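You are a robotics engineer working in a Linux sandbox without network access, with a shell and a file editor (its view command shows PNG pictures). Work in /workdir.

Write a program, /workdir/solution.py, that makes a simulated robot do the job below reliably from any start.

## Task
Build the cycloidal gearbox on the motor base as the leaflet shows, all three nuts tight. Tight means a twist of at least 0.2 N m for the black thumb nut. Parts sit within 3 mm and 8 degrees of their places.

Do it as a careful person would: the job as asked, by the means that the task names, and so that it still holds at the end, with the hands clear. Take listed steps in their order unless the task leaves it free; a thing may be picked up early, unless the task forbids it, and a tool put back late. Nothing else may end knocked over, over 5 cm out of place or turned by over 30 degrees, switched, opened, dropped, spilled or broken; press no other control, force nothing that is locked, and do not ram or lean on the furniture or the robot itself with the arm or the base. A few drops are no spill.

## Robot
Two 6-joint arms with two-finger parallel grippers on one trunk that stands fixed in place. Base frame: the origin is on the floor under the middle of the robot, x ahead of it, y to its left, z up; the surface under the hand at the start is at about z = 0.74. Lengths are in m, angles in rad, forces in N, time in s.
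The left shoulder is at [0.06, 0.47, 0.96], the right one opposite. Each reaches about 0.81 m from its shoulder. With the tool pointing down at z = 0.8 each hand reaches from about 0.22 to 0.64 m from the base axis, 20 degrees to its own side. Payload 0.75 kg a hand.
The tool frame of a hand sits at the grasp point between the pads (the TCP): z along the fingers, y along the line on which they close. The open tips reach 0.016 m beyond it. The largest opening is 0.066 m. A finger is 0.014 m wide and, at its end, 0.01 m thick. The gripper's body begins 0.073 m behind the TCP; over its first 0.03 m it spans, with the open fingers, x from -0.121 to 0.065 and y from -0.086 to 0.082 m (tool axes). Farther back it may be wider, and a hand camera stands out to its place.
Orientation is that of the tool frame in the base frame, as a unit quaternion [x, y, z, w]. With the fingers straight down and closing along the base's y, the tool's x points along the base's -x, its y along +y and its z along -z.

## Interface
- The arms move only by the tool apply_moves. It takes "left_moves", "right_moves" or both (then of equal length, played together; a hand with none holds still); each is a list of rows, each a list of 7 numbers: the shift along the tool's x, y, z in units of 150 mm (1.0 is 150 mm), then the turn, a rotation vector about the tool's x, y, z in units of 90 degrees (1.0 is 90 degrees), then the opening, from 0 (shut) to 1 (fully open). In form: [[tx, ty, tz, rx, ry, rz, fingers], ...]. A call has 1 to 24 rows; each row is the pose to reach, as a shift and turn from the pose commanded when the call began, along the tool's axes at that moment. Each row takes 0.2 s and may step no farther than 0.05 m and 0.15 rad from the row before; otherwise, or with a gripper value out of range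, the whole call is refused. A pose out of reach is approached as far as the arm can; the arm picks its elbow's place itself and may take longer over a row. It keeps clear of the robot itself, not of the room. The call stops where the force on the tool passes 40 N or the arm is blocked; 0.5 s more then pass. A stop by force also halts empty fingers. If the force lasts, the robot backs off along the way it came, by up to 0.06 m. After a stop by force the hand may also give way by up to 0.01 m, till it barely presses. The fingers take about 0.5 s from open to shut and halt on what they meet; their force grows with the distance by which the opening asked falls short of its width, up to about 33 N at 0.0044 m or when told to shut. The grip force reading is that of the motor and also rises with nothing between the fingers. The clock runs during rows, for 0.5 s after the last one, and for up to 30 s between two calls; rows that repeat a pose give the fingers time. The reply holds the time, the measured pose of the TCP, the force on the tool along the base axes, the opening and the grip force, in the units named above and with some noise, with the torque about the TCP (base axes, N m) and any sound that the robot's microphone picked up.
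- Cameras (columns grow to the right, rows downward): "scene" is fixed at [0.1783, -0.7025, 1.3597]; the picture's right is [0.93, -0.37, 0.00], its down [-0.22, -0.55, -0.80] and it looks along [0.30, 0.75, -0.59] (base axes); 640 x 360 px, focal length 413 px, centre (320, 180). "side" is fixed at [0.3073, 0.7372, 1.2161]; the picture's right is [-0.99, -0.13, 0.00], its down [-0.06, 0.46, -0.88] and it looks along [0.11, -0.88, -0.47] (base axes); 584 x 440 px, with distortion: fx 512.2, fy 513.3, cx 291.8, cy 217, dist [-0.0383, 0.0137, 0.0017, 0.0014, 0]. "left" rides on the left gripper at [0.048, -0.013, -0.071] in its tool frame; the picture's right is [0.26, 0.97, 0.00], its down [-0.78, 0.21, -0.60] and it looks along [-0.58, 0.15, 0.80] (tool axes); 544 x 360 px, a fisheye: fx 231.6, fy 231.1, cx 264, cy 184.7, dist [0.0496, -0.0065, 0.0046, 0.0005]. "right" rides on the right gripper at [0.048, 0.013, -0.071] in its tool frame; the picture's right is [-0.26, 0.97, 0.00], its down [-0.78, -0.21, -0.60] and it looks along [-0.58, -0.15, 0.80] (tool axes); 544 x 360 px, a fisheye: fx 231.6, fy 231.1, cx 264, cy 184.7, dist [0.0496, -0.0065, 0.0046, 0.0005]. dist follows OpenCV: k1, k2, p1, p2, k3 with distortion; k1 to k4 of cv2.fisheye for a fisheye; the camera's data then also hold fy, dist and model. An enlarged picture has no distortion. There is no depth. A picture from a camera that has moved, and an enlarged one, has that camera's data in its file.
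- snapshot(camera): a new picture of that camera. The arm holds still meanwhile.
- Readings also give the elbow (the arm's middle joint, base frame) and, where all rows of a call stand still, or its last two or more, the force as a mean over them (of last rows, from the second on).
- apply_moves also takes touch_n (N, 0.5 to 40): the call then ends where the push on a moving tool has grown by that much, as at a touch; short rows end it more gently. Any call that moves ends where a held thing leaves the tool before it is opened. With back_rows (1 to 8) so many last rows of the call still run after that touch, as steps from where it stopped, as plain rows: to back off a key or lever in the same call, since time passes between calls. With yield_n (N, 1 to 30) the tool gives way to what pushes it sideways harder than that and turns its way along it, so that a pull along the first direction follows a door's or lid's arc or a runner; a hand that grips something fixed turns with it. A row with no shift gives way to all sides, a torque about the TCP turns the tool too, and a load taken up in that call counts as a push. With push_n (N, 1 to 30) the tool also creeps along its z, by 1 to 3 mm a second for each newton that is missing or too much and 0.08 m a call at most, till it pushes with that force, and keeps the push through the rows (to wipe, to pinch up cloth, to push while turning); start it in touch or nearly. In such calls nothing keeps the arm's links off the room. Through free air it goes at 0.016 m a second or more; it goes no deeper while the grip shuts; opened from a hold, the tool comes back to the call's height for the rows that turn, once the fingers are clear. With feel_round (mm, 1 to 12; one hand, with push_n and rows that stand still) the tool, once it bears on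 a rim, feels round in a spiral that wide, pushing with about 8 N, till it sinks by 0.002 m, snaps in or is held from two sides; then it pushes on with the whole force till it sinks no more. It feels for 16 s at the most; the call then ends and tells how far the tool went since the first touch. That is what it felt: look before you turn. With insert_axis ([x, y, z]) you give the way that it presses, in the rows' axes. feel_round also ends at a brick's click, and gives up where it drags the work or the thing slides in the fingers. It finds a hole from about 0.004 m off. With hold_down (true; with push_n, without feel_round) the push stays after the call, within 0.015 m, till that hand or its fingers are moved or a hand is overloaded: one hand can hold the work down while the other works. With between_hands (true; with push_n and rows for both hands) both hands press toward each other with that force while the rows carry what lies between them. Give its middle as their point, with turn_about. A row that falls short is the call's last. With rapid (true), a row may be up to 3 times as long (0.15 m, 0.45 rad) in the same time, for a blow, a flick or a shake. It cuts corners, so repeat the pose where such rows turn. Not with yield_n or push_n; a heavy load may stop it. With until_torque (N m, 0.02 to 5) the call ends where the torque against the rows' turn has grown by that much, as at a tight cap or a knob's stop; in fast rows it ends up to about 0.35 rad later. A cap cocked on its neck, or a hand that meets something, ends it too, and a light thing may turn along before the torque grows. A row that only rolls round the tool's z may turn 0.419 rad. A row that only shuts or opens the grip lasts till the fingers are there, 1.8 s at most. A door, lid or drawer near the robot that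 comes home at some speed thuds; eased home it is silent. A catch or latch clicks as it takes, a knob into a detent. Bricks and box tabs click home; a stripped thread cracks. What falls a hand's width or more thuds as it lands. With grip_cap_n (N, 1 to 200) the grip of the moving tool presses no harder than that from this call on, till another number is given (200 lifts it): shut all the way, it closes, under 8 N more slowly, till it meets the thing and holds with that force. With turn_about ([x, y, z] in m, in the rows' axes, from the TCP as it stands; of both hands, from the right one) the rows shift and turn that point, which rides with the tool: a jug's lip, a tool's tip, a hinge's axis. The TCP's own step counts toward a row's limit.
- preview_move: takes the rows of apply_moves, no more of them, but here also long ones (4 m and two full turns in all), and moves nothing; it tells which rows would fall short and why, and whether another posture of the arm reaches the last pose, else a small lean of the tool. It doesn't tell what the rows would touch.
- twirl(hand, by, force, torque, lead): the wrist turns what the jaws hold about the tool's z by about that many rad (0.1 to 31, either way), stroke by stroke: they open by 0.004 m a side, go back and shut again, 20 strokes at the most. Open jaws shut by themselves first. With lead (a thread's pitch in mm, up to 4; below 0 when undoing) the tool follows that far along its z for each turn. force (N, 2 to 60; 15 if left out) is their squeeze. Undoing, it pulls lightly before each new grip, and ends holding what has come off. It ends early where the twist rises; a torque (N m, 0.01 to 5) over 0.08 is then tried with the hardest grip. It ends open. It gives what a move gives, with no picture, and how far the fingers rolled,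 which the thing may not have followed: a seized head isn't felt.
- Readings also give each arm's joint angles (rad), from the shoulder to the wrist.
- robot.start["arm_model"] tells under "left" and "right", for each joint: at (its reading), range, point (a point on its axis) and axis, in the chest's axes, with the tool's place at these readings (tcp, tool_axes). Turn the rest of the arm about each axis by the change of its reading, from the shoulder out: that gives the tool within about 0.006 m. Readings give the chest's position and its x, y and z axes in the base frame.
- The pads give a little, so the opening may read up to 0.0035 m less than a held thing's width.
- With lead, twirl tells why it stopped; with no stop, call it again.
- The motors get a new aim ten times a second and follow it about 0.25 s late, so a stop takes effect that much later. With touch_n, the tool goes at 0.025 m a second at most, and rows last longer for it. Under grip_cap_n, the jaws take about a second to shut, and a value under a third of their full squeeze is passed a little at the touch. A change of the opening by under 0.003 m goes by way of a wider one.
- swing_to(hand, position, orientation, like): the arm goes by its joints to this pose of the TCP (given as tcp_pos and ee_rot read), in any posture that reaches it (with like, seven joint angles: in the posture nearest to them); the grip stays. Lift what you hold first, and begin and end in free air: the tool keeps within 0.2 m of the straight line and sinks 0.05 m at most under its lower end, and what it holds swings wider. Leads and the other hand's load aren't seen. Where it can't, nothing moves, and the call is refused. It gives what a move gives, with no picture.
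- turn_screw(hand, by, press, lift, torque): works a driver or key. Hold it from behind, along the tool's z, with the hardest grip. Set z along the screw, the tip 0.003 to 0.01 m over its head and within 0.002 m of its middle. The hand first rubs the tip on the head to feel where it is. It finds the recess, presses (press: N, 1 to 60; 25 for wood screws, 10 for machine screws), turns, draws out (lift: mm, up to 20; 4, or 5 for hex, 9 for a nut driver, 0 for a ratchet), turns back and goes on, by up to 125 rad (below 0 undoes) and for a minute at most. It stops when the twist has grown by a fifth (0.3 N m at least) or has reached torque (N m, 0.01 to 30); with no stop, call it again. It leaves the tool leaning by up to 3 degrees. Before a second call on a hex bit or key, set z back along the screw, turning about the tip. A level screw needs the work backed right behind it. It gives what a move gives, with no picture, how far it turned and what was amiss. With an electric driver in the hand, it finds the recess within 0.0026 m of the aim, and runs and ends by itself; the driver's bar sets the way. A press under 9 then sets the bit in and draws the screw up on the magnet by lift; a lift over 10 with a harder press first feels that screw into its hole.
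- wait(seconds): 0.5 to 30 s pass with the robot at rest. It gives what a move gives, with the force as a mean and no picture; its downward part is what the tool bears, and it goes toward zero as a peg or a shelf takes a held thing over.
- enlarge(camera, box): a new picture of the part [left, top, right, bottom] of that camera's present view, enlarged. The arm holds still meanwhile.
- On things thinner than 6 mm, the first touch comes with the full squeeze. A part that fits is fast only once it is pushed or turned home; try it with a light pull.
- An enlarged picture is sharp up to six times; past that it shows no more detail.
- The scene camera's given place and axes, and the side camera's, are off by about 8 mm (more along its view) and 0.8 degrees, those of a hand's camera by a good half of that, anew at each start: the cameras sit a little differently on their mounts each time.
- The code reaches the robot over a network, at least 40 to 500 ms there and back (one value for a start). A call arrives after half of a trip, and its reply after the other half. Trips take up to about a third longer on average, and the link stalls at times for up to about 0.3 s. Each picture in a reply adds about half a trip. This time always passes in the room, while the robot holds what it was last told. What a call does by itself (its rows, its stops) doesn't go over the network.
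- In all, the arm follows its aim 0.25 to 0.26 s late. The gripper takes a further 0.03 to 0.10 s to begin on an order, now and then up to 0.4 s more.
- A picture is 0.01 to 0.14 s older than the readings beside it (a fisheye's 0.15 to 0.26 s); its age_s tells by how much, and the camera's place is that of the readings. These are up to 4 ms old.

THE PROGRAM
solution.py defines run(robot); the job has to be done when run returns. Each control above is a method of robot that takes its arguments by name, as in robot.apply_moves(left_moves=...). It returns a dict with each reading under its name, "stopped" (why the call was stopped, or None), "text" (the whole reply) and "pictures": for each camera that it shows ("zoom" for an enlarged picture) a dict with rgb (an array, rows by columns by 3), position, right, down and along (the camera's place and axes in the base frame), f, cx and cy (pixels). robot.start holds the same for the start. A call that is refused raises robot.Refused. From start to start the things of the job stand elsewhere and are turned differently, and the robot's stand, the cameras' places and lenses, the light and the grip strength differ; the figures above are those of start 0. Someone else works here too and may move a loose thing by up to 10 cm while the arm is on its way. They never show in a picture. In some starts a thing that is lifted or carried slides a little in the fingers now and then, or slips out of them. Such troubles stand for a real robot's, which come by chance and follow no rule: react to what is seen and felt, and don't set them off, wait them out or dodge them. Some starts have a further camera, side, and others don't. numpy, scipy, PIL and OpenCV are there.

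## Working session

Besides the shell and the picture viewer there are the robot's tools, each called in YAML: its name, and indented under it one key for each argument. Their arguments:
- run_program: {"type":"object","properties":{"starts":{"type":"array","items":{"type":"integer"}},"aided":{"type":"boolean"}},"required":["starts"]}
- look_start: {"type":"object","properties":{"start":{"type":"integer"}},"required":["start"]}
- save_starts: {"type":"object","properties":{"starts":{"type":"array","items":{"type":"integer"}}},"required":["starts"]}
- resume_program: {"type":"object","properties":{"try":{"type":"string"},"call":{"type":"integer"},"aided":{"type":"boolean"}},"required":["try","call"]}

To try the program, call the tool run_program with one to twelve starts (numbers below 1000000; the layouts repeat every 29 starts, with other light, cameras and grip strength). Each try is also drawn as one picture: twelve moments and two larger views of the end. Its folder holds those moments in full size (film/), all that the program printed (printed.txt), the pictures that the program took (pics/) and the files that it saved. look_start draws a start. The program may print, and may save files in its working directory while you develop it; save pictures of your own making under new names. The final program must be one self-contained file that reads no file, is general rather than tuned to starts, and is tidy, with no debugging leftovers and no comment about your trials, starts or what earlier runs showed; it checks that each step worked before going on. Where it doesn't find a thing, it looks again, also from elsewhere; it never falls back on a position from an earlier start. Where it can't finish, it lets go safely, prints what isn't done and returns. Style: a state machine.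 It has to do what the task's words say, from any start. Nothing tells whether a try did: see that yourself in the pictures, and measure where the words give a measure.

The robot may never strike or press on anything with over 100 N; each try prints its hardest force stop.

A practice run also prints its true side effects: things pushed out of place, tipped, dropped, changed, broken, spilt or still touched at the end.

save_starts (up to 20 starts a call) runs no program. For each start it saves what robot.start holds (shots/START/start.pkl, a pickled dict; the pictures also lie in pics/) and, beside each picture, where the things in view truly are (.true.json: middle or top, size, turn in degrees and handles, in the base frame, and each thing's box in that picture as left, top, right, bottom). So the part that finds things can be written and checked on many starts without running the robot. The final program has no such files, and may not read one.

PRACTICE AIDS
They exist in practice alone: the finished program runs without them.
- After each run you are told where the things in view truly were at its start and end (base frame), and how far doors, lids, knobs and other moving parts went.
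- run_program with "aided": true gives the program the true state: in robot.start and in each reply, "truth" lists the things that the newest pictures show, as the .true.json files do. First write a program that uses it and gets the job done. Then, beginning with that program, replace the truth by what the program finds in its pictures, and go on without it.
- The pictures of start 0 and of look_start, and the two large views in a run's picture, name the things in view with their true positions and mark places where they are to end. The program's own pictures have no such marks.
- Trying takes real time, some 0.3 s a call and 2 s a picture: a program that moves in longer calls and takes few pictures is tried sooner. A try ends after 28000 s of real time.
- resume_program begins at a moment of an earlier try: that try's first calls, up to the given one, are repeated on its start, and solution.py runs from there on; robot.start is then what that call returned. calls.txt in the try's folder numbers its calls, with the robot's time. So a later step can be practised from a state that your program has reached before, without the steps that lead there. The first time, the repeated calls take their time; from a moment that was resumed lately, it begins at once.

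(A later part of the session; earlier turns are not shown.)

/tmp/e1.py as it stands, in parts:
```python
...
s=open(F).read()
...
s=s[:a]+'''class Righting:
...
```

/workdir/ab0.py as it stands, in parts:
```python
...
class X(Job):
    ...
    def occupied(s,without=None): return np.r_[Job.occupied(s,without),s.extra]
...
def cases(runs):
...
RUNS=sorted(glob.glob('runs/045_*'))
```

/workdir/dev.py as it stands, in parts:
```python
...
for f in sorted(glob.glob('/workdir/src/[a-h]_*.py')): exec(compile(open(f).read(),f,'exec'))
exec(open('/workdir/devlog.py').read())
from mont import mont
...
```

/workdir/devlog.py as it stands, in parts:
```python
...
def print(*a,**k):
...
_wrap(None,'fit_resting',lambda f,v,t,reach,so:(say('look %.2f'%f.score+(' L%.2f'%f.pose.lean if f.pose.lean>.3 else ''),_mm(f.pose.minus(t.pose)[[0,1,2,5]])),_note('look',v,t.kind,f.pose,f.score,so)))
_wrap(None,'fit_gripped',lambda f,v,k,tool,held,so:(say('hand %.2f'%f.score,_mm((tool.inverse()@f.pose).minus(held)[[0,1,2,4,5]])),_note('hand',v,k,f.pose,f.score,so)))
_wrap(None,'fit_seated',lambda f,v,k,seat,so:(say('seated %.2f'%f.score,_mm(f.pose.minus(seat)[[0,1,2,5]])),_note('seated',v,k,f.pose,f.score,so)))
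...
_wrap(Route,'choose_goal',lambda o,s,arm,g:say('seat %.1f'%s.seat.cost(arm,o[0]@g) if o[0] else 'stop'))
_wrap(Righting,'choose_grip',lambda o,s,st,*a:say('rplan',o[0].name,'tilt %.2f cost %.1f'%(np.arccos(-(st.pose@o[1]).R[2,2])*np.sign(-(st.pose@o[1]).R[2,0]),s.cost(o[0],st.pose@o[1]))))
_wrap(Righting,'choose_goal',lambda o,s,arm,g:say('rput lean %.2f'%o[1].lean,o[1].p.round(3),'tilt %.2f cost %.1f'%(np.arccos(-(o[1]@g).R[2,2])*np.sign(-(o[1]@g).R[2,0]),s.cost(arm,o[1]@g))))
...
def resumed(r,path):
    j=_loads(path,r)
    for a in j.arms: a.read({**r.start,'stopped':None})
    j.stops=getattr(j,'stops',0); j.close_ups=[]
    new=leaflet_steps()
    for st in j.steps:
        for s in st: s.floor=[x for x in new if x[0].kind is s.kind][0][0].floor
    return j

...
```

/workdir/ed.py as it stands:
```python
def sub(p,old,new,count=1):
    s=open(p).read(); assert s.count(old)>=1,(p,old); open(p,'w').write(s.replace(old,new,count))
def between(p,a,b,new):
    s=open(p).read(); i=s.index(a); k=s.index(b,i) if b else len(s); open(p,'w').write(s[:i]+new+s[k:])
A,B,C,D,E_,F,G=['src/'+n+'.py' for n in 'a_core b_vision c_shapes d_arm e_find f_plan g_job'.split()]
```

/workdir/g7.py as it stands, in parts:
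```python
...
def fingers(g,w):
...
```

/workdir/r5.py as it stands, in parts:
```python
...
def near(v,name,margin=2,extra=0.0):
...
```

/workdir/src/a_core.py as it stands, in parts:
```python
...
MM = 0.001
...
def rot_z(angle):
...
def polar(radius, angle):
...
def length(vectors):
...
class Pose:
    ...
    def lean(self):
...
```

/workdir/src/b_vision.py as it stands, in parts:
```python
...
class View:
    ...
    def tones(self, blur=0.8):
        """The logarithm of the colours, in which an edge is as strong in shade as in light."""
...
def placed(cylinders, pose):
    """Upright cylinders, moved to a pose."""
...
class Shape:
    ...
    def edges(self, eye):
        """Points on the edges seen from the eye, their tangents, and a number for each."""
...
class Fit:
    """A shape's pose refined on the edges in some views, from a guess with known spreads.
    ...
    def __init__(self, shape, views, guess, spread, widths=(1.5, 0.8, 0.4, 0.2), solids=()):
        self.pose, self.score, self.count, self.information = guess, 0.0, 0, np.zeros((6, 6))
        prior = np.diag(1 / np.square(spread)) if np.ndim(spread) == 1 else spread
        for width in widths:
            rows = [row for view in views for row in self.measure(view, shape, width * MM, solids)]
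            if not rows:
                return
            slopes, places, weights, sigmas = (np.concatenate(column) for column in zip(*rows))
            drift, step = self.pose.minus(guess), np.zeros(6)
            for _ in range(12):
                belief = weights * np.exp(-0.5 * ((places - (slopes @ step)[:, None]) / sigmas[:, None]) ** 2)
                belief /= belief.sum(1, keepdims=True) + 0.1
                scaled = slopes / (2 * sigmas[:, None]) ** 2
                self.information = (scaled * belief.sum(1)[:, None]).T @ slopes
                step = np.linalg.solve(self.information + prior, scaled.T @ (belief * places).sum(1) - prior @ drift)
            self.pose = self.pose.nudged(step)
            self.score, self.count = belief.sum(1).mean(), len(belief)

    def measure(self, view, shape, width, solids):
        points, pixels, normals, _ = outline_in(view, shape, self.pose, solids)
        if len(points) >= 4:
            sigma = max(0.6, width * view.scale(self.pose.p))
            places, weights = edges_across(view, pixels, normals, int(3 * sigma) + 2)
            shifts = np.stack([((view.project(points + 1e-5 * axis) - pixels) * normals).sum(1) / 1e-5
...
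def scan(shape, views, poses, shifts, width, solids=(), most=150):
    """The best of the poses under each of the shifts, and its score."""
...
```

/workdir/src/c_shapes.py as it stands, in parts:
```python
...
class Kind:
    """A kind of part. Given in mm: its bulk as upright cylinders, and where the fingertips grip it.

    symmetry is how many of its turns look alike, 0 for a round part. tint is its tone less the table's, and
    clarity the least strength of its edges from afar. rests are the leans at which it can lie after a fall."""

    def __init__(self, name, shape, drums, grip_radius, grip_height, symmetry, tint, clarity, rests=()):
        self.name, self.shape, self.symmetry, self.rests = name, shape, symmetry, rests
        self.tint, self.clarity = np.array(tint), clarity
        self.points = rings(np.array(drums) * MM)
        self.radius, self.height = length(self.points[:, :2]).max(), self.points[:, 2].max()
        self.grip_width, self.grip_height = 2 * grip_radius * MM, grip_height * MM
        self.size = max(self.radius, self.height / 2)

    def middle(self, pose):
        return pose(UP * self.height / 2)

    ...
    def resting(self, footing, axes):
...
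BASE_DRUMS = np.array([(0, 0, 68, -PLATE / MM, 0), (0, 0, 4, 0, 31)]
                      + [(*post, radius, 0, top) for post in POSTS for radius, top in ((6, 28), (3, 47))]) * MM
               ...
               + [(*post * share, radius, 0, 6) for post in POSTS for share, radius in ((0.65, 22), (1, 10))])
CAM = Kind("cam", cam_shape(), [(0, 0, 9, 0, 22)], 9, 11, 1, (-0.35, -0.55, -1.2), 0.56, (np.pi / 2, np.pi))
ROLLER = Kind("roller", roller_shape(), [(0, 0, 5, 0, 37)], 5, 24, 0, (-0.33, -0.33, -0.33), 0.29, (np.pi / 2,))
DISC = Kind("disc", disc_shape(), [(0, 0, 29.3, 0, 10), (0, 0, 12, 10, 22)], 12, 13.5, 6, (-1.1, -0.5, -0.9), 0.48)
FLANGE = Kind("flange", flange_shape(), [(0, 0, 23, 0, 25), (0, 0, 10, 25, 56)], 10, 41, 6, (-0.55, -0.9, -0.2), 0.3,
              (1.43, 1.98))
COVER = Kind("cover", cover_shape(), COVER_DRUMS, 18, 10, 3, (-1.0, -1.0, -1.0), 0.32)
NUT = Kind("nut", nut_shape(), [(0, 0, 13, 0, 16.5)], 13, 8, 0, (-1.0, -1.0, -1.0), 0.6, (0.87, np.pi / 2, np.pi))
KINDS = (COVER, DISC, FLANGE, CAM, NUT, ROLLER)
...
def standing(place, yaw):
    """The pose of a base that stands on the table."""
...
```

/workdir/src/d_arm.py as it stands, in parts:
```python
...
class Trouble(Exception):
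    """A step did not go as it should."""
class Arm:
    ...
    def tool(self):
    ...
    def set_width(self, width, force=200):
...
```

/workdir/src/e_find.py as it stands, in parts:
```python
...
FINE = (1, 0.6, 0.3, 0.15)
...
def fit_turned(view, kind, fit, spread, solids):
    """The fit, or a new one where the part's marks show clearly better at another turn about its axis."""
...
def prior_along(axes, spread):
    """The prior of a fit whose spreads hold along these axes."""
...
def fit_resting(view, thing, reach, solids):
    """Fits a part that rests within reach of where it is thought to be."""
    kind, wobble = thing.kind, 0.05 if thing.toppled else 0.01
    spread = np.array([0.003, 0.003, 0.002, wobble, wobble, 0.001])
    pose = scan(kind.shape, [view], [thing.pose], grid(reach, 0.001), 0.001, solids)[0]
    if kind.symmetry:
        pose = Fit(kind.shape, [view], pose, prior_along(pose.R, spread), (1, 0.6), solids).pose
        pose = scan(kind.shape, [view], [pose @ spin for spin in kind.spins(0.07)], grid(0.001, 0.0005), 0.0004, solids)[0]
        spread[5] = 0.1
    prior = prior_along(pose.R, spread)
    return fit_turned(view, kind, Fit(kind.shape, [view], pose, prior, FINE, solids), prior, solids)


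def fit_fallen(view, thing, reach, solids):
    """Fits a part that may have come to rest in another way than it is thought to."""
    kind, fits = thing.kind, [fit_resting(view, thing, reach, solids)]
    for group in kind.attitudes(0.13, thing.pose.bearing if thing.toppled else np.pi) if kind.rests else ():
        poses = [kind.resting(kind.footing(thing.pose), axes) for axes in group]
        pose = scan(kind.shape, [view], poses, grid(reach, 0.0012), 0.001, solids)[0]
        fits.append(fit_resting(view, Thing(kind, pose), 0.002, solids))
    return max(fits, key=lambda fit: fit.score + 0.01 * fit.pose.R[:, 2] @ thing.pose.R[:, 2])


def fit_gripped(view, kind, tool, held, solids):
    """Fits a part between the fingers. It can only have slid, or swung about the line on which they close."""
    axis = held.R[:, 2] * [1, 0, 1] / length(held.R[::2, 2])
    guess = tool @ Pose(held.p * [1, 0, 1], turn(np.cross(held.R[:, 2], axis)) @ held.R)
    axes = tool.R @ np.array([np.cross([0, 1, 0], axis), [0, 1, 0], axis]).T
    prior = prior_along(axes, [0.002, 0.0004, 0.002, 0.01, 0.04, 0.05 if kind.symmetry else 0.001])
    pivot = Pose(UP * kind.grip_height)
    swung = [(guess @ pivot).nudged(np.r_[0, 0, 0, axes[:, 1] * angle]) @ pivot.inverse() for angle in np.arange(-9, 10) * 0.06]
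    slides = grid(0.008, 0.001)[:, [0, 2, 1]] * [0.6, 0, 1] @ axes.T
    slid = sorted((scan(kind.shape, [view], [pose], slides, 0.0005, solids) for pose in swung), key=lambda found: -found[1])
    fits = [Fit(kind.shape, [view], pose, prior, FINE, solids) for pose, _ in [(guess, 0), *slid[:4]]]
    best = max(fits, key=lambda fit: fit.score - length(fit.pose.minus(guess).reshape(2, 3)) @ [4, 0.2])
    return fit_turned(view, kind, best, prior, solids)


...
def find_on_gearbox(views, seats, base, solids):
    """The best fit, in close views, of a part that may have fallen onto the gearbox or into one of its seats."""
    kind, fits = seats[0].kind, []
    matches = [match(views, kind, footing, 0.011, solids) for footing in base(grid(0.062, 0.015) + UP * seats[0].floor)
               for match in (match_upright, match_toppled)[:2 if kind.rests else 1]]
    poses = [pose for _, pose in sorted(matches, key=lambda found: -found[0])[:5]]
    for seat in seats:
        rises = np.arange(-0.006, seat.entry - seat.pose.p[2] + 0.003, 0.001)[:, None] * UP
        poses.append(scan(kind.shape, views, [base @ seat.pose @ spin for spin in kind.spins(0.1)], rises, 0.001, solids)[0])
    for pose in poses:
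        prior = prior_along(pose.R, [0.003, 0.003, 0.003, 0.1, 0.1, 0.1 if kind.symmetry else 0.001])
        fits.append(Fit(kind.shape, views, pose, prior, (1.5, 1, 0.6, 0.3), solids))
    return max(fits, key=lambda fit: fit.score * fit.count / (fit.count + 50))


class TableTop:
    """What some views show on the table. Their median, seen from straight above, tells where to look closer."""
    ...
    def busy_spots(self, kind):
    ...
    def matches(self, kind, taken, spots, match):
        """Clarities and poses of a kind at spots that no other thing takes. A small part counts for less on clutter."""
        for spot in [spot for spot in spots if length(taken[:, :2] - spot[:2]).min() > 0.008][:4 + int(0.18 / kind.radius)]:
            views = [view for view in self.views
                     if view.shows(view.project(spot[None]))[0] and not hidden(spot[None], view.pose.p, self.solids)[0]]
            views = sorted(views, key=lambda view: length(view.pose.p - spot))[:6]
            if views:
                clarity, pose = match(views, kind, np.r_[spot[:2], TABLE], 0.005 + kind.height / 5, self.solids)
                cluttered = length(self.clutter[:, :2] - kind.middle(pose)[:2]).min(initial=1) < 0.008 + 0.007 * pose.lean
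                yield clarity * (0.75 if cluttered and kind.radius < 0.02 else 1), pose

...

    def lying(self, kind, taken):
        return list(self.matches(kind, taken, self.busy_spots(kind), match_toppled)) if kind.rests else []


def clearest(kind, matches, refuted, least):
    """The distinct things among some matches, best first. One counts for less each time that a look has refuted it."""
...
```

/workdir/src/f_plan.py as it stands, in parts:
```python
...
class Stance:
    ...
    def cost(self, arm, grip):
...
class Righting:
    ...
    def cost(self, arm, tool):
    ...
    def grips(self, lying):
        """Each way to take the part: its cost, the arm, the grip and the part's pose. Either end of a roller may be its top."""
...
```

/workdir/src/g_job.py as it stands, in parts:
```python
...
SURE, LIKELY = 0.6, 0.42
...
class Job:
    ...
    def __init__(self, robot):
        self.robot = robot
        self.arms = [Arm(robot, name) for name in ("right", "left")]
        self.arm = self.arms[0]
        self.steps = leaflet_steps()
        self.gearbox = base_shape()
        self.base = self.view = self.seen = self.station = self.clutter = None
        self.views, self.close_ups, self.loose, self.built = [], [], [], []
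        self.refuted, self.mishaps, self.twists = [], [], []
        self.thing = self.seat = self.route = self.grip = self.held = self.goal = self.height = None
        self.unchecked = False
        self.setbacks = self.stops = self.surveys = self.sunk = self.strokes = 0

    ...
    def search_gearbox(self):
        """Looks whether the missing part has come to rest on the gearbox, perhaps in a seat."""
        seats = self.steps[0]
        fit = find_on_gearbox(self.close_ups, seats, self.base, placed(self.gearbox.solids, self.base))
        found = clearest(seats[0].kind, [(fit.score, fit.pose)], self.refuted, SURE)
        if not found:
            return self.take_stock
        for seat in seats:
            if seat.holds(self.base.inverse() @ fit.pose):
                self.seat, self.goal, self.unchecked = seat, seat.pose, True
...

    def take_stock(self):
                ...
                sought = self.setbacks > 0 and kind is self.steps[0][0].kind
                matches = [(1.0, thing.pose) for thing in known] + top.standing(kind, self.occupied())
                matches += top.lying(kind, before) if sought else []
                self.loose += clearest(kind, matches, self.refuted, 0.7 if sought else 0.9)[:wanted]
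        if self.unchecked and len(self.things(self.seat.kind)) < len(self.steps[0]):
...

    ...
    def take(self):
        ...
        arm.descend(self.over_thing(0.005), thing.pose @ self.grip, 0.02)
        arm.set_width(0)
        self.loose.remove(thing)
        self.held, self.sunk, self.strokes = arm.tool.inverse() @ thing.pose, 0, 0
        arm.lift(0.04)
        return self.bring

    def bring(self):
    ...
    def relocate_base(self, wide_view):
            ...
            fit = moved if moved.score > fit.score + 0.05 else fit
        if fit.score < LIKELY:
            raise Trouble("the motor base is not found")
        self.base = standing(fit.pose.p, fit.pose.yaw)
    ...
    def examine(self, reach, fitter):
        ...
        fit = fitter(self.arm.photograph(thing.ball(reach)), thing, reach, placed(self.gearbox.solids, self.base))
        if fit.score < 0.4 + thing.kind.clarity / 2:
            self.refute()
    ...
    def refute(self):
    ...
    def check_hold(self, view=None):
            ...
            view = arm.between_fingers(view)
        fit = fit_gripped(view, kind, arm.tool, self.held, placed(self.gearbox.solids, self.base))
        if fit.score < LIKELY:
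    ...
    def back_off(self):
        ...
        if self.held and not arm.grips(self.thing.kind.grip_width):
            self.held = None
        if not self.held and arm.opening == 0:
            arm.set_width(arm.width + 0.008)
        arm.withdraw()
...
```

View /tmp/a.png

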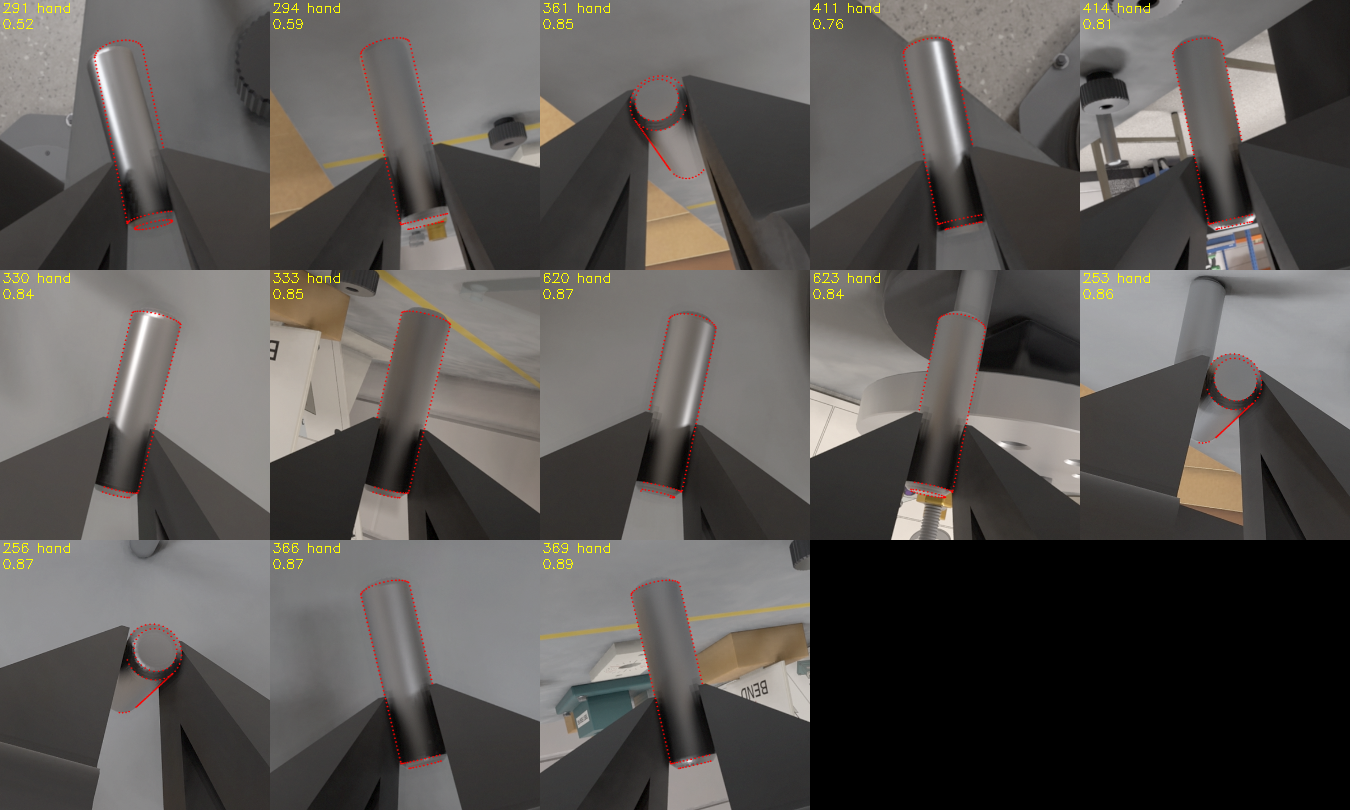

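```bash
cd /workdir && cp -r src old/src_ctx11a && python3 - <<'E'
from ed import *
# thresholds
sub(C,'''symmetry is how many of its turns look alike, 0 for a round part. tint is its tone less the table's, and
    clarity the least strength of its edges from afar. rests are the leans at which it can lie after a fall."""

    def __init__(self, name, shape, drums, grip_radius, grip_height, symmetry, tint, clarity, rests=()):
        self.name, self.shape, self.symmetry, self.rests = name, shape, symmetry, rests
        self.tint, self.clarity = np.array(tint), clarity''','''symmetry is how many of its turns look alike, 0 for a round part. tint is its tone less the table's, clarity the
    least strength of its edges from afar, and share the least share of them that shows from near. rests are the leans
    at which it can lie after a fall."""

    def __init__(self, name, shape, drums, grip_radius, grip_height, symmetry, tint, clarity, share, rests=()):
        self.name, self.shape, self.symmetry, self.rests = name, shape, symmetry, rests
        self.tint, self.clarity, self.share = np.array(tint), clarity, share''')
sub(C,'0.56, (np.pi / 2, np.pi))','0.56, 0.65, (np.pi / 2, np.pi))')
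sub(C,'0.29, (np.pi / 2,))','0.29, 0.55, (np.pi / 2,))')
sub(C,'(-1.1, -0.5, -0.9), 0.48)','(-1.1, -0.5, -0.9), 0.48, 0.55)')
sub(C,'''(-0.55, -0.9, -0.2), 0.3,
              (1.43, 1.98))''','''(-0.55, -0.9, -0.2),
              0.3, 0.55, (1.43, 1.98))''')
sub(C,'(-1.0, -1.0, -1.0), 0.32)','(-1.0, -1.0, -1.0), 0.32, 0.35)')
sub(C,'(-1.0, -1.0, -1.0), 0.6, (0.87','(-1.0, -1.0, -1.0), 0.6, 0.65, (0.87')
sub(G,'if fit.score < 0.4 + thing.kind.clarity / 2:','if fit.score < max(thing.kind.share, SURE * (fit.pose.lean > 0.4)):')
sub(G,'''        if fit.score < LIKELY:
            raise Trouble("the %s is not seen in the fingers"''','''        if fit.score < min(kind.share, LIKELY):
            raise Trouble("the %s is not seen in the fingers"''')
sub(G,'''        if fit.score < LIKELY:
            raise Trouble("the %s is not seen on its seat"''','''        if fit.score < min(self.seat.kind.share, LIKELY):
            raise Trouble("the %s is not seen on its seat"''')
# lying roller
sub(E_,'''    prior = prior_along(pose.R, spread)
    return fit_turned(view, kind, Fit(kind.shape, [view], pose, prior, FINE, solids), prior, solids)
''','''    prior = prior_along(pose.R, spread)
    fits = [Fit(kind.shape, [view], pose, prior, FINE, solids)]
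    if kind is ROLLER and thing.toppled:
        fits += [Fit(kind.shape, [view], guess, prior, FINE[1:], solids) for guess in poses_beside(view, pose, solids)]
    return fit_turned(view, kind, max(fits, key=lambda fit: fit.score), prior, solids)


def poses_beside(view, pose, solids):
    """A lying roller is easily taken for its shadow or its gleam: the likeliest pose in each lane beside it."""
    for shift in np.arange(-8, 9) * 0.0015:
        footing = ROLLER.footing(pose) + np.r_[polar(shift, pose.bearing + np.pi / 2), 0]
        poses = [ROLLER.resting(footing, rot_z(angle) @ pose.R) for angle in np.arange(-2, 3) * 0.05]
        yield scan(ROLLER.shape, [view], poses, np.outer(np.arange(-8, 9) * MM, pose.R[:, 2]), 0.0004, solids)[0]
''')
sub(E_,'''def fit_gripped(view, kind, tool, held, solids):
    """Fits a part between the fingers. It can only have slid, or swung about the line on which they close."""''','''def fit_gripped(view, kind, tool, held, solids, skew):
    """Fits a part between the fingers. It can have slid, or swung about the line on which they close, but is hardly askew."""''')
sub(E_,'[0.002, 0.0004, 0.002, 0.01, 0.04, 0.05','[0.002, 0.0004, 0.002, skew, 0.04, 0.05')
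sub(G,'''        fit = fit_gripped(view, kind, arm.tool, self.held, placed(self.gearbox.solids, self.base))''','''        skew = 0.05 if self.thing.toppled else 0.01
        fit = fit_gripped(view, kind, arm.tool, self.held, placed(self.gearbox.solids, self.base), skew)''')
sub('devlog.py','lambda f,v,k,tool,held,so:','lambda f,v,k,tool,held,so,sk:')
# gearbox search
sub(B,'''            self.score, self.count = belief.sum(1).mean(), len(belief)
''','''            self.score, self.count = belief.sum(1).mean(), len(belief)

    @property
    def certainty(self):
        """The score, lessened where it rests on few edges."""
        return self.score * self.count / (self.count + 60)
''')
sub(E_,'key=lambda fit: fit.score * fit.count / (fit.count + 50))','key=lambda fit: fit.certainty)')
sub(G,'[(fit.score, fit.pose)], self.refuted, SURE)','[(fit.certainty, fit.pose)], self.refuted, 0.55)')
# lying prior
sub(E_,'''    def lying(self, kind, taken):
        return list(self.matches(kind, taken, self.busy_spots(kind), match_toppled)) if kind.rests else []
''','''    def lying(self, kind, taken, losses):
        """A toppled part counts for more near a place where one was lost, and for less in a wrong hue."""
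        for clarity, pose in self.matches(kind, taken, self.busy_spots(kind), match_toppled) if kind.rests else ():
            middle = kind.middle(pose)
            nearness = max((np.exp(-(length((place - middle)[:2]) / 0.13) ** 2) for place in losses), default=0.5)
            tone = self.tones.reshape(-1, 3)[length(self.places - middle).argmin()] - kind.tint
            yield clarity * (0.7 + 0.9 * nearness) * (1 if length(tone - tone.mean()) < 0.4 else 0.6), pose
''')
sub(E_,'yield clarity * (0.75 if cluttered and kind.radius < 0.02 else 1), pose','yield clarity * (0.75 - 0.15 * pose.lean.clip(0, 1) if cluttered and kind.radius < 0.02 else 1), pose')
sub(G,'''                matches = [(1.0, thing.pose) for thing in known] + top.standing(kind, self.occupied())
                matches += top.lying(kind, before) if sought else []
                self.loose += clearest(kind, matches, self.refuted, 0.7 if sought else 0.9)[:wanted]''','''                matches = [(1.1, thing.pose) for thing in known] + top.standing(kind, self.occupied())
                matches += top.lying(kind, before, self.losses[kind]) if sought else []
                self.loose += clearest(kind, matches, self.refuted, 0.6 if sought else 0.9)[:wanted]''')
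sub(G,'''        self.refuted, self.mishaps, self.twists = [], [], []
''','''        self.refuted, self.mishaps, self.twists = [], [], []
        self.losses = {kind: [] for kind in KINDS}
''')
sub(G,'''            self.held = None
        if not self.held and arm.opening == 0:''','''            self.held = None
            self.losses[self.thing.kind].append(arm.tool.p)
        if not self.held and arm.opening == 0:''')
sub(G,'''        arm.set_width(0)
        self.loose.remove(thing)
''','''        arm.set_width(0)
        if not arm.grips(thing.kind.grip_width):
            self.refute()
            raise Trouble("the fingers do not close on the %s" % thing.kind.name)
        self.loose.remove(thing)
''')
sub('devlog.py',"j.stops=getattr(j,'stops',0);","j.stops=getattr(j,'stops',0); j.losses=getattr(j,'losses',{k:[] for k in KINDS});")
sub('devlog.py',"np.arccos(-(st.pose@o[1]).R[2,2])*np.sign(-(st.pose@o[1]).R[2,0]),s.cost(o[0],st.pose@o[1])","np.arcsin(-(s.thing.pose@o[1]).R[2,0]),s.cost(o[0],s.thing.pose@o[1])")
E
cat > ab3.py <<'E'
from ab0 import *
for name,j,V,kind,L in cases(RUNS[int(sys.argv[1])::2]):
    run=[r for r in RUNS if r.endswith(name.split(':')[0])][0]; lo=int(name.split(':')[1])
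    D=[(int(l.split()[0]),l.split()[2],np.array(re.findall(r'[-\d.]+',l.split('[')[1]),float)) for l in open(run+'/printed.txt') if 'DROP' in l]
    losses=[p for n,k,p in D if n<=lo and k==kind.name]
    L=[(p,x) for p,x in L if p[2]<0.79 and not (kind is ROLLER and x['tilt']>170)]
    if not L: continue
    top=TableTop(V,j.station,placed(BASE_DRUMS,j.base)); j.loose=[t for t in j.loose if not t.toppled]; taken=j.occupied(); t=time.time()
    M=list(top.lying(kind,taken,losses))+[(c,q) for c,q in top.standing(kind,taken)]; o=[]
    for p,x in L:
        m=[(c,q.lean) for c,q in M if length(kind.middle(q)[:2]-p[:2])<0.02]
        o.append('t%d %s'%(x['tilt'],['%.2f l%.1f'%e for e in m]))
    ph=sorted([(float(round(c,2)),float(round(q.lean,1)),*(kind.middle(q)[:2]).round(2).tolist()) for c,q in M if min(length(kind.middle(q)[:2]-p[:2]) for p,x in L)>0.02],reverse=True)[:3]
    print(name,kind.name,' | '.join(o),'PH',ph,'%.0fs'%(time.time()-t),flush=True)
E
(timeout 560 python3 ab3.py 0 > /tmp/b0.txt 2>&1 &); timeout 560 python3 ab3.py 1 > /tmp/b1.txt 2>&1; sleep 5; cat /tmp/b0.txt /tmp/b1.txt
```

```text
start12:76 cam t90 ['1.17 l1.6'] PH [(0.84, 0.0, 0.27, 0.22), (0.63, 0.0, 0.31, 0.31), (0.61, 0.0, 0.27, 0.32)] 13s
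start12:117 cam t90 ['0.88 l1.6', '0.52 l0.0'] PH [(0.87, 0.0, 0.27, 0.22), (0.66, 0.0, 0.27, 0.25), (0.65, 0.0, 0.31, 0.31)] 12s
start12:153 cam t90 ['1.12 l1.6', '0.88 l1.6'] PH [(0.62, 0.0, 0.39, 0.47), (0.6, 0.0, 0.31, 0.27), (0.6, 0.0, 0.27, 0.22)] 12s
start12:220 cam t90 ['0.50 l1.6', '0.73 l0.0'] PH [(0.91, 0.0, 0.27, 0.22), (0.66, 0.0, 0.27, 0.25), (0.65, 0.0, 0.31, 0.31)] 11s
start12:280 roller t90 ['2.10 l1.6', '0.21 l0.0'] PH [(1.92, 0.0, 0.27, 0.4), (1.31, 0.0, 0.2, 0.05), (1.01, 0.0, 0.64, -0.15)] 21s
start12:374 roller t90 ['2.55 l1.6', '0.60 l0.0'] PH [(1.2, 0.0, 0.41, 0.19), (1.15, 0.0, 0.64, -0.15), (0.9, 1.6, 0.44, 0.15)] 19s
start12:414 roller t90 ['2.48 l1.6', '0.29 l0.0'] PH [(1.21, 0.0, 0.2, 0.05), (1.03, 0.0, 0.4, 0.19), (0.91, 0.0, 0.64, -0.15)] 20s
start12:482 roller t90 ['2.94 l1.6', '0.43 l0.0'] | t90 ['2.57 l1.6', '0.45 l0.0'] PH [(1.65, 0.0, 0.27, 0.4), (1.29, 0.0, 0.2, 0.06), (1.14, 0.0, 0.64, -0.15)] 17s
start12:530 roller t90 ['3.03 l1.6', '0.35 l0.0'] | t90 ['2.36 l1.6', '0.28 l0.0'] PH [(1.23, 0.0, 0.35, -0.1), (1.18, 0.0, 0.64, -0.15), (0.92, 1.6, 0.44, 0.15)] 18s
start12:576 roller t90 ['3.03 l1.6', '0.34 l0.0'] | t90 ['2.42 l1.6', '0.43 l0.0'] PH [(1.31, 0.0, 0.2, 0.06), (1.28, 0.0, 0.2, 0.05), (0.92, 0.0, 0.65, 0.28)] 19s
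_start5:247 roller t90 ['1.93 l1.6'] PH [(0.83, 1.6, 0.39, -0.03), (0.76, 1.6, 0.46, 0.0), (0.75, 1.6, 0.48, -0.0)] 19s
_start5:315 roller t90 ['2.41 l1.6', '0.82 l0.0'] PH [(1.29, 0.0, 0.51, 0.15), (0.85, 1.6, 0.45, 0.0), (0.84, 1.6, 0.39, -0.04)] 15s
_start5:366 roller t90 ['2.15 l1.6'] PH [(1.29, 1.6, 0.52, -0.11), (0.86, 1.6, 0.39, -0.04), (0.84, 1.6, 0.49, -0.14)] 17s
_start4:81 cam t90 ['1.06 l1.6', '0.53 l0.0'] PH [(0.74, 0.0, 0.36, 0.26), (0.61, 0.0, 0.43, 0.42), (0.61, 0.0, 0.32, 0.27)] 12s
_start4:123 cam t90 ['0.66 l1.6', '0.48 l0.0'] PH [(0.68, 0.0, 0.36, 0.26), (0.57, 3.1, 0.32, 0.17), (0.56, 0.0, 0.32, 0.27)] 11s
_start4:160 cam t90 ['1.06 l1.6', '0.52 l0.0'] PH [(0.69, 0.0, 0.36, 0.26), (0.63, 0.0, 0.44, 0.42), (0.56, 3.1, 0.32, 0.17)] 11s
_start4:197 cam t90 ['1.05 l1.6', '0.49 l0.0'] PH [(0.75, 0.0, 0.36, 0.26), (0.57, 0.0, 0.32, 0.27), (0.54, 3.1, 0.32, 0.17)] 11s
_start4:250 roller t90 ['2.71 l1.6', '0.16 l0.0'] PH [(0.83, 1.6, 0.53, 0.01), (0.82, 1.6, 0.39, 0.03), (0.77, 0.0, 0.24, -0.0)] 22s
_start4:440 roller t90 ['1.47 l1.6', '0.36 l0.0'] PH [(0.97, 1.6, 0.54, 0.39), (0.97, 1.6, 0.52, -0.01), (0.91, 1.6, 0.44, 0.1)] 18s
_start4:479 roller t90 ['1.64 l1.6', '0.47 l0.0'] PH [(1.24, 1.6, 0.51, -0.02), (1.11, 1.6, 0.44, 0.1), (1.09, 1.6, 0.43, 0.1)] 19s
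_start4:593 nut t180 ['0.43 l1.6', '0.86 l0.0'] PH [(0.65, 0.9, 0.32, 0.02), (0.35, 3.1, 0.32, 0.17), (0.3, 3.1, 0.36, 0.22)] 13s
_start4:708 nut t47 ['0.89 l0.9', '0.52 l0.9', '0.93 l0.0'] PH [(0.62, 0.9, 0.32, 0.02), (0.37, 0.9, 0.26, -0.12), (0.31, 3.1, 0.32, 0.17)] 15s
_start4:745 nut t47 ['0.90 l0.9', '0.98 l0.0'] PH [(0.65, 0.9, 0.32, 0.02), (0.3, 3.1, 0.36, 0.18), (0.29, 1.6, 0.45, -0.04)] 14s
_start4:786 nut t47 ['0.88 l0.9', '0.91 l0.0'] PH [(0.65, 0.9, 0.32, 0.02), (0.34, 3.1, 0.32, 0.17), (0.3, 3.1, 0.36, 0.22)] 15s
_start4:829 nut t47 ['0.88 l0.9', '0.47 l0.9', '0.92 l0.0'] PH [(0.64, 0.9, 0.32, 0.02), (0.41, 0.9, 0.26, -0.11), (0.31, 3.1, 0.32, 0.17)] 12s
_start9:125 roller t90 ['2.23 l1.6', '0.22 l0.0', '0.25 l0.0'] PH [(1.08, 1.6, 0.38, -0.1), (1.0, 1.6, 0.44, 0.0), (0.78, 1.6, 0.38, -0.07)] 18s
_start9:172 roller t90 ['2.06 l1.6', '0.41 l0.0'] PH [(1.5, 1.6, 0.39, -0.07), (1.04, 1.6, 0.39, -0.11), (0.84, 1.6, 0.52, -0.12)] 17s
_start9:210 roller t90 ['2.05 l1.6', '0.49 l0.0'] PH [(1.67, 1.6, 0.39, -0.07), (1.01, 1.6, 0.43, -0.0), (0.99, 1.6, 0.53, -0.09)] 17s
```

```bash
cd /workdir && cat build.sh && cat z0.py 2>/dev/null || cat src/z0.py; ls; ls src; wc -l src/*
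```

```text
#!/bin/bash
cd /workdir; cat src/[a-h]_*.py devlog.py $1 > solution.py; python3 -m py_compile solution.py
def main(r):
    Job(r).run()
D5.pkl
P9.pkl
__pycache__
aa1.py
aa2.py
aa3.py
aa4.py
ab0.py
ab1.py
ab2.py
ab3.py
b1.py
build.sh
cal0.pkl
cal8.pkl
dev.py
devlog.py
ed.py
fit0.py
fr.pkl
fr.py
g1.py
g2.py
g3.py
g4.py
g5.py
g6.py
g7.py
h1.py
h2.py
h3.py
h4.py
h5.py
h6.py
h7.py
h8.py
h9.py
k1.py
k2.py
k3.py
kin.py
lay.py
m1.py
m2.py
m3.py
m4.py
m5.py
m5b.py
m6.py
m6lib.py
m7.py
m8.py
m9.py
mont.py
n1.py
old
past.py
pics
ps5.pkl
q1.py
q2.py
q3.py
q4.py
q5.py
q6.py
q7.py
q8.py
q9.py
r1.py
r2.py
r3.py
r4.py
r5.py
r6.py
r7.py
r8.py
r9.py
runs
s1.py
s2.py
s3.py
s4.py
s5.py
shots
show.py
solution.py
src
start0
sv.py
t2.py
t3.py
tr.py
u1.py
u2.py
u3.py
u4.py
u5.py
u6.py
u7.py
u8.py
u9.py
v1.py
v2.py
v3.py
v4.py
vis0.py
w0.py
w1.py
w2.py
w3.py
w4.py
x1.py
x2.py
x3.py
x3a.py
xlib2.py
y1.py
y2.py
z0.py
z1.py
z2.py
z3.py
z4.py
z5.py
z6.py
z7.py
z8.py
a_core.py
b_vision.py
c_shapes.py
d_arm.py
e_find.py
f_plan.py
g_job.py
   153 src/a_core.py
   275 src/b_vision.py
   241 src/c_shapes.py
   330 src/d_arm.py
   253 src/e_find.py
   283 src/f_plan.py
   525 src/g_job.py
  2060 total
```

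```bash
cd /workdir && cp -r src old/src_ctx12a && ./build.sh z0.py && cat devlog.py && tail -20 src/g_job.py
```

```text
# ---- development only
import pickle as _pickle, time as _time, traceback as _tb, os as _os
np.set_printoptions(suppress=True,precision=4,linewidth=200)
class Logged:
    def __init__(s,robot):
        s.r=robot; s.start=robot.start; s.Refused=robot.Refused; s.log=[('start',{},s.strip(robot.start),0)]; s.notes=[]; s.t0=_time.time(); s.truth={}; s.see(robot.start)
    def see(s,r):
        t=r.get('truth') or []
        if isinstance(t,dict): t=t.get('things',[])
        s.last_truth=t or getattr(s,'last_truth',[])
    def strip(s,r):
        r=dict(r)
        if r.get('pictures'): r['pictures']={k:{a:b for a,b in p.items() if a!='rgb'} for k,p in r['pictures'].items()}
        return r
    def __getattr__(s,name):
        if name.startswith('__'): raise AttributeError(name)
        def f(**k):
            try: r=getattr(s.r,name)(**k)
            except s.Refused as e:
                s.log.append((name,k,{'refused':str(e)},_time.time()-s.t0)); raise
            s.see(r); s.log.append((name,k,s.strip(r),_time.time()-s.t0)); return r
        return f
    def n(s): return len(s.log)-1
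    def keep(s,**k): s.notes.append(dict(n=s.n(),**k))
    def save(s): open('log.pkl','wb').write(_dumps((s.log,s.notes)))
    def checkpoint(s,job,name=None): job.__dict__.pop('prepare',None); open('ck_%s.pkl'%(name or s.n()),'wb').write(_dumps(job)); s.save()
class _P(_pickle.Pickler):
    def persistent_id(s,o):
        if isinstance(o,Logged): return ('robot',)
        if isinstance(o,Kind): return ('g',o.name.upper())
        if isinstance(o,type) and globals().get(o.__name__) is o and o.__module__==Pose.__module__: return ('g',o.__name__)
def _dumps(x):
    import io; b=io.BytesIO(); _P(b,2).dump(x); return b.getvalue()
def _loads(path,robot=None,G=None):
    class U(_pickle.Unpickler):
        def persistent_load(s,i): return robot if i[0]=='robot' else (G or globals()).get(i[1],Job)
    return U(open(path,'rb')).load()
LOGGED=None; _LINES=[]; _print=print; _VERBOSE=True
def say(*a,end=' '): _LINES.append(' '.join(str(x) for x in a)+end)
def _mm(v): return '('+','.join('%.1f'%x for x in np.atleast_1d(v)*1e3)+')'
def print(*a,**k):
    if LOGGED: say('\n***',*a); _print(LOGGED.n(),*a,**k)
    else: _print(*a,**k)
def run(robot):
    global LOGGED
    LOGGED=r=Logged(robot)
    try: main(r)
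    except Exception: print(_tb.format_exc()[-1500:])
    finally: r.save(); print('calls',r.n(),'real %.0f s'%(_time.time()-r.t0)); open('trace.txt','w').write(''.join(_LINES))
def _wrap(owner,name,after=None,before=None):
    old=getattr(owner,name) if owner else globals()[name]
    def new(*a,**k):
        if LOGGED and before: before(*a,**k)
        out=old(*a,**k)
        if LOGGED and after: after(out,*a,**k)
        return out
    new.__name__=name
    setattr(owner,name,new) if owner else globals().__setitem__(name,new)
_wrap(Arm,'photograph',lambda v,s,*a:setattr(v,'call',s.robot.n()))
def _note(tag,v,shape,pose,score,solids=()): LOGGED.keep(tag=tag,call=v.call,view=(v.pose,v.q,v.width,v.turn,cv2.imencode('.png',v.covered)[1]),items=[(shape,pose)],score=score,solids=solids)
_wrap(Job,'learn',before=lambda s,v,f,l:say(l[0]+'%.2f/%d'%(f.score,f.count)))
_wrap(None,'fit_resting',lambda f,v,t,reach,so:(say('look %.2f'%f.score+(' L%.2f'%f.pose.lean if f.pose.lean>.3 else ''),_mm(f.pose.minus(t.pose)[[0,1,2,5]])),_note('look',v,t.kind,f.pose,f.score,so)))
_wrap(None,'fit_gripped',lambda f,v,k,tool,held,so,sk:(say('hand %.2f'%f.score,_mm((tool.inverse()@f.pose).minus(held)[[0,1,2,4,5]])),_note('hand',v,k,f.pose,f.score,so)))
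_wrap(None,'fit_seated',lambda f,v,k,seat,so:(say('seated %.2f'%f.score,_mm(f.pose.minus(seat)[[0,1,2,5]])),_note('seated',v,k,f.pose,f.score,so)))
def _gearbox(f,v,sh,g,so): _note('base',v,None,f.pose,f.score); say('base %.2f/%d'%(f.score,f.count),_mm(f.pose.minus(g)[[0,1,2,5]]))
_wrap(None,'fit_gearbox',_gearbox)
_wrap(Job,"sight",lambda out,s,**k:s.held and say('off',_mm((out.inverse()@s.arm.tool@s.held).minus(s.goal))))
_wrap(Arm,'go',lambda m,s,*a:say('go',_mm(m[:3])))
_wrap(Arm,'set_width',lambda m,s,*a:say('w%.1f'%(s.width*1e3)))
_wrap(Arm,'twist',lambda m,s:say('T%.0f'%(m*100)))
_wrap(Route,'choose_grip',lambda o,s,st,*a:say('plan',o[0].name,'tilt %.2f cost %.1f'%(np.arccos(-o[1].R[2,2]),st.cost(*o))))
_wrap(Route,'choose_goal',lambda o,s,arm,g:say('seat %.1f'%s.seat.cost(arm,o[0]@g) if o[0] else 'stop'))
_wrap(Righting,'choose_grip',lambda o,s,st,*a:say('rplan',o[0].name,'tilt %.2f cost %.1f'%(np.arcsin(-(s.thing.pose@o[1]).R[2,0]),s.cost(o[0],s.thing.pose@o[1]))))
_wrap(Righting,'choose_goal',lambda o,s,arm,g:say('rput lean %.2f'%o[1].lean,o[1].p.round(3),'tilt %.2f cost %.1f'%(np.arccos(-(o[1]@g).R[2,2])*np.sign(-(o[1]@g).R[2,0]),s.cost(arm,o[1]@g))))
_wrap(None,'find_on_gearbox',lambda f,V,seats,base,so:say('ongear %.2f/%d'%(f.score,f.count),_mm((base.inverse()@f.pose).p),'lean %.2f'%f.pose.lean))
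def _state(name):
    def before(s):
        if name in ('choose','screw','recover'):
            keep=s.route,s.view,s.views,s.close_ups; s.route,s.view,s.views,s.close_ups=(None if name=='choose' else s.route),None,[],[]; LOGGED.checkpoint(s); s.route,s.view,s.views,s.close_ups=keep; open('trace.txt','w').write(''.join(_LINES))
        say('\n%s%d t%.0f %s'%('' if name=='choose' else '  ',LOGGED.n(),_time.time()-LOGGED.t0,name))
        if name=='approach': say(s.thing.kind.name,s.thing.pose.p[:2].round(3))
    _wrap(Job,name,(lambda o,s:say([(t.kind.name[:2]+('L' if t.toppled else ''),*t.pose.p[:2].round(3).tolist()) for t in s.loose])) if name=='take_stock' else None,before)
for _n in 'prepare survey search_gearbox take_stock choose approach take bring set_down insert inspect revisit screw tighten recover put_aside give_up finish'.split(): _state(_n)
def resumed(r,path):
    j=_loads(path,r)
    for a in j.arms: a.read({**r.start,'stopped':None})
    j.stops=getattr(j,'stops',0); j.losses=getattr(j,'losses',{k:[] for k in KINDS}); j.close_ups=[]
    new=leaflet_steps()
    for st in j.steps:
        for s in st: s.floor=[x for x in new if x[0].kind is s.kind][0][0].floor
    return j

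def go_on(j,state):
    j.prepare=lambda:state
    Job.run(j)

    def grip_nut(self, force):
        self.arm.set_width(0, force)
        if not self.arm.grips(NUT.grip_width):
            raise Trouble("the fingers do not close on the nut")

    def back_off(self):
        """Lets go of anything but a part that is being carried, and raises the hand."""
        arm = self.arm
        arm.read(self.robot.wait(seconds=0.5))
        if self.held and not arm.grips(self.thing.kind.grip_width):
            self.held = None
            self.losses[self.thing.kind].append(arm.tool.p)
        if not self.held and arm.opening == 0:
            arm.set_width(arm.width + 0.008)
        arm.withdraw()


def run(robot):
    Job(robot).run()
```

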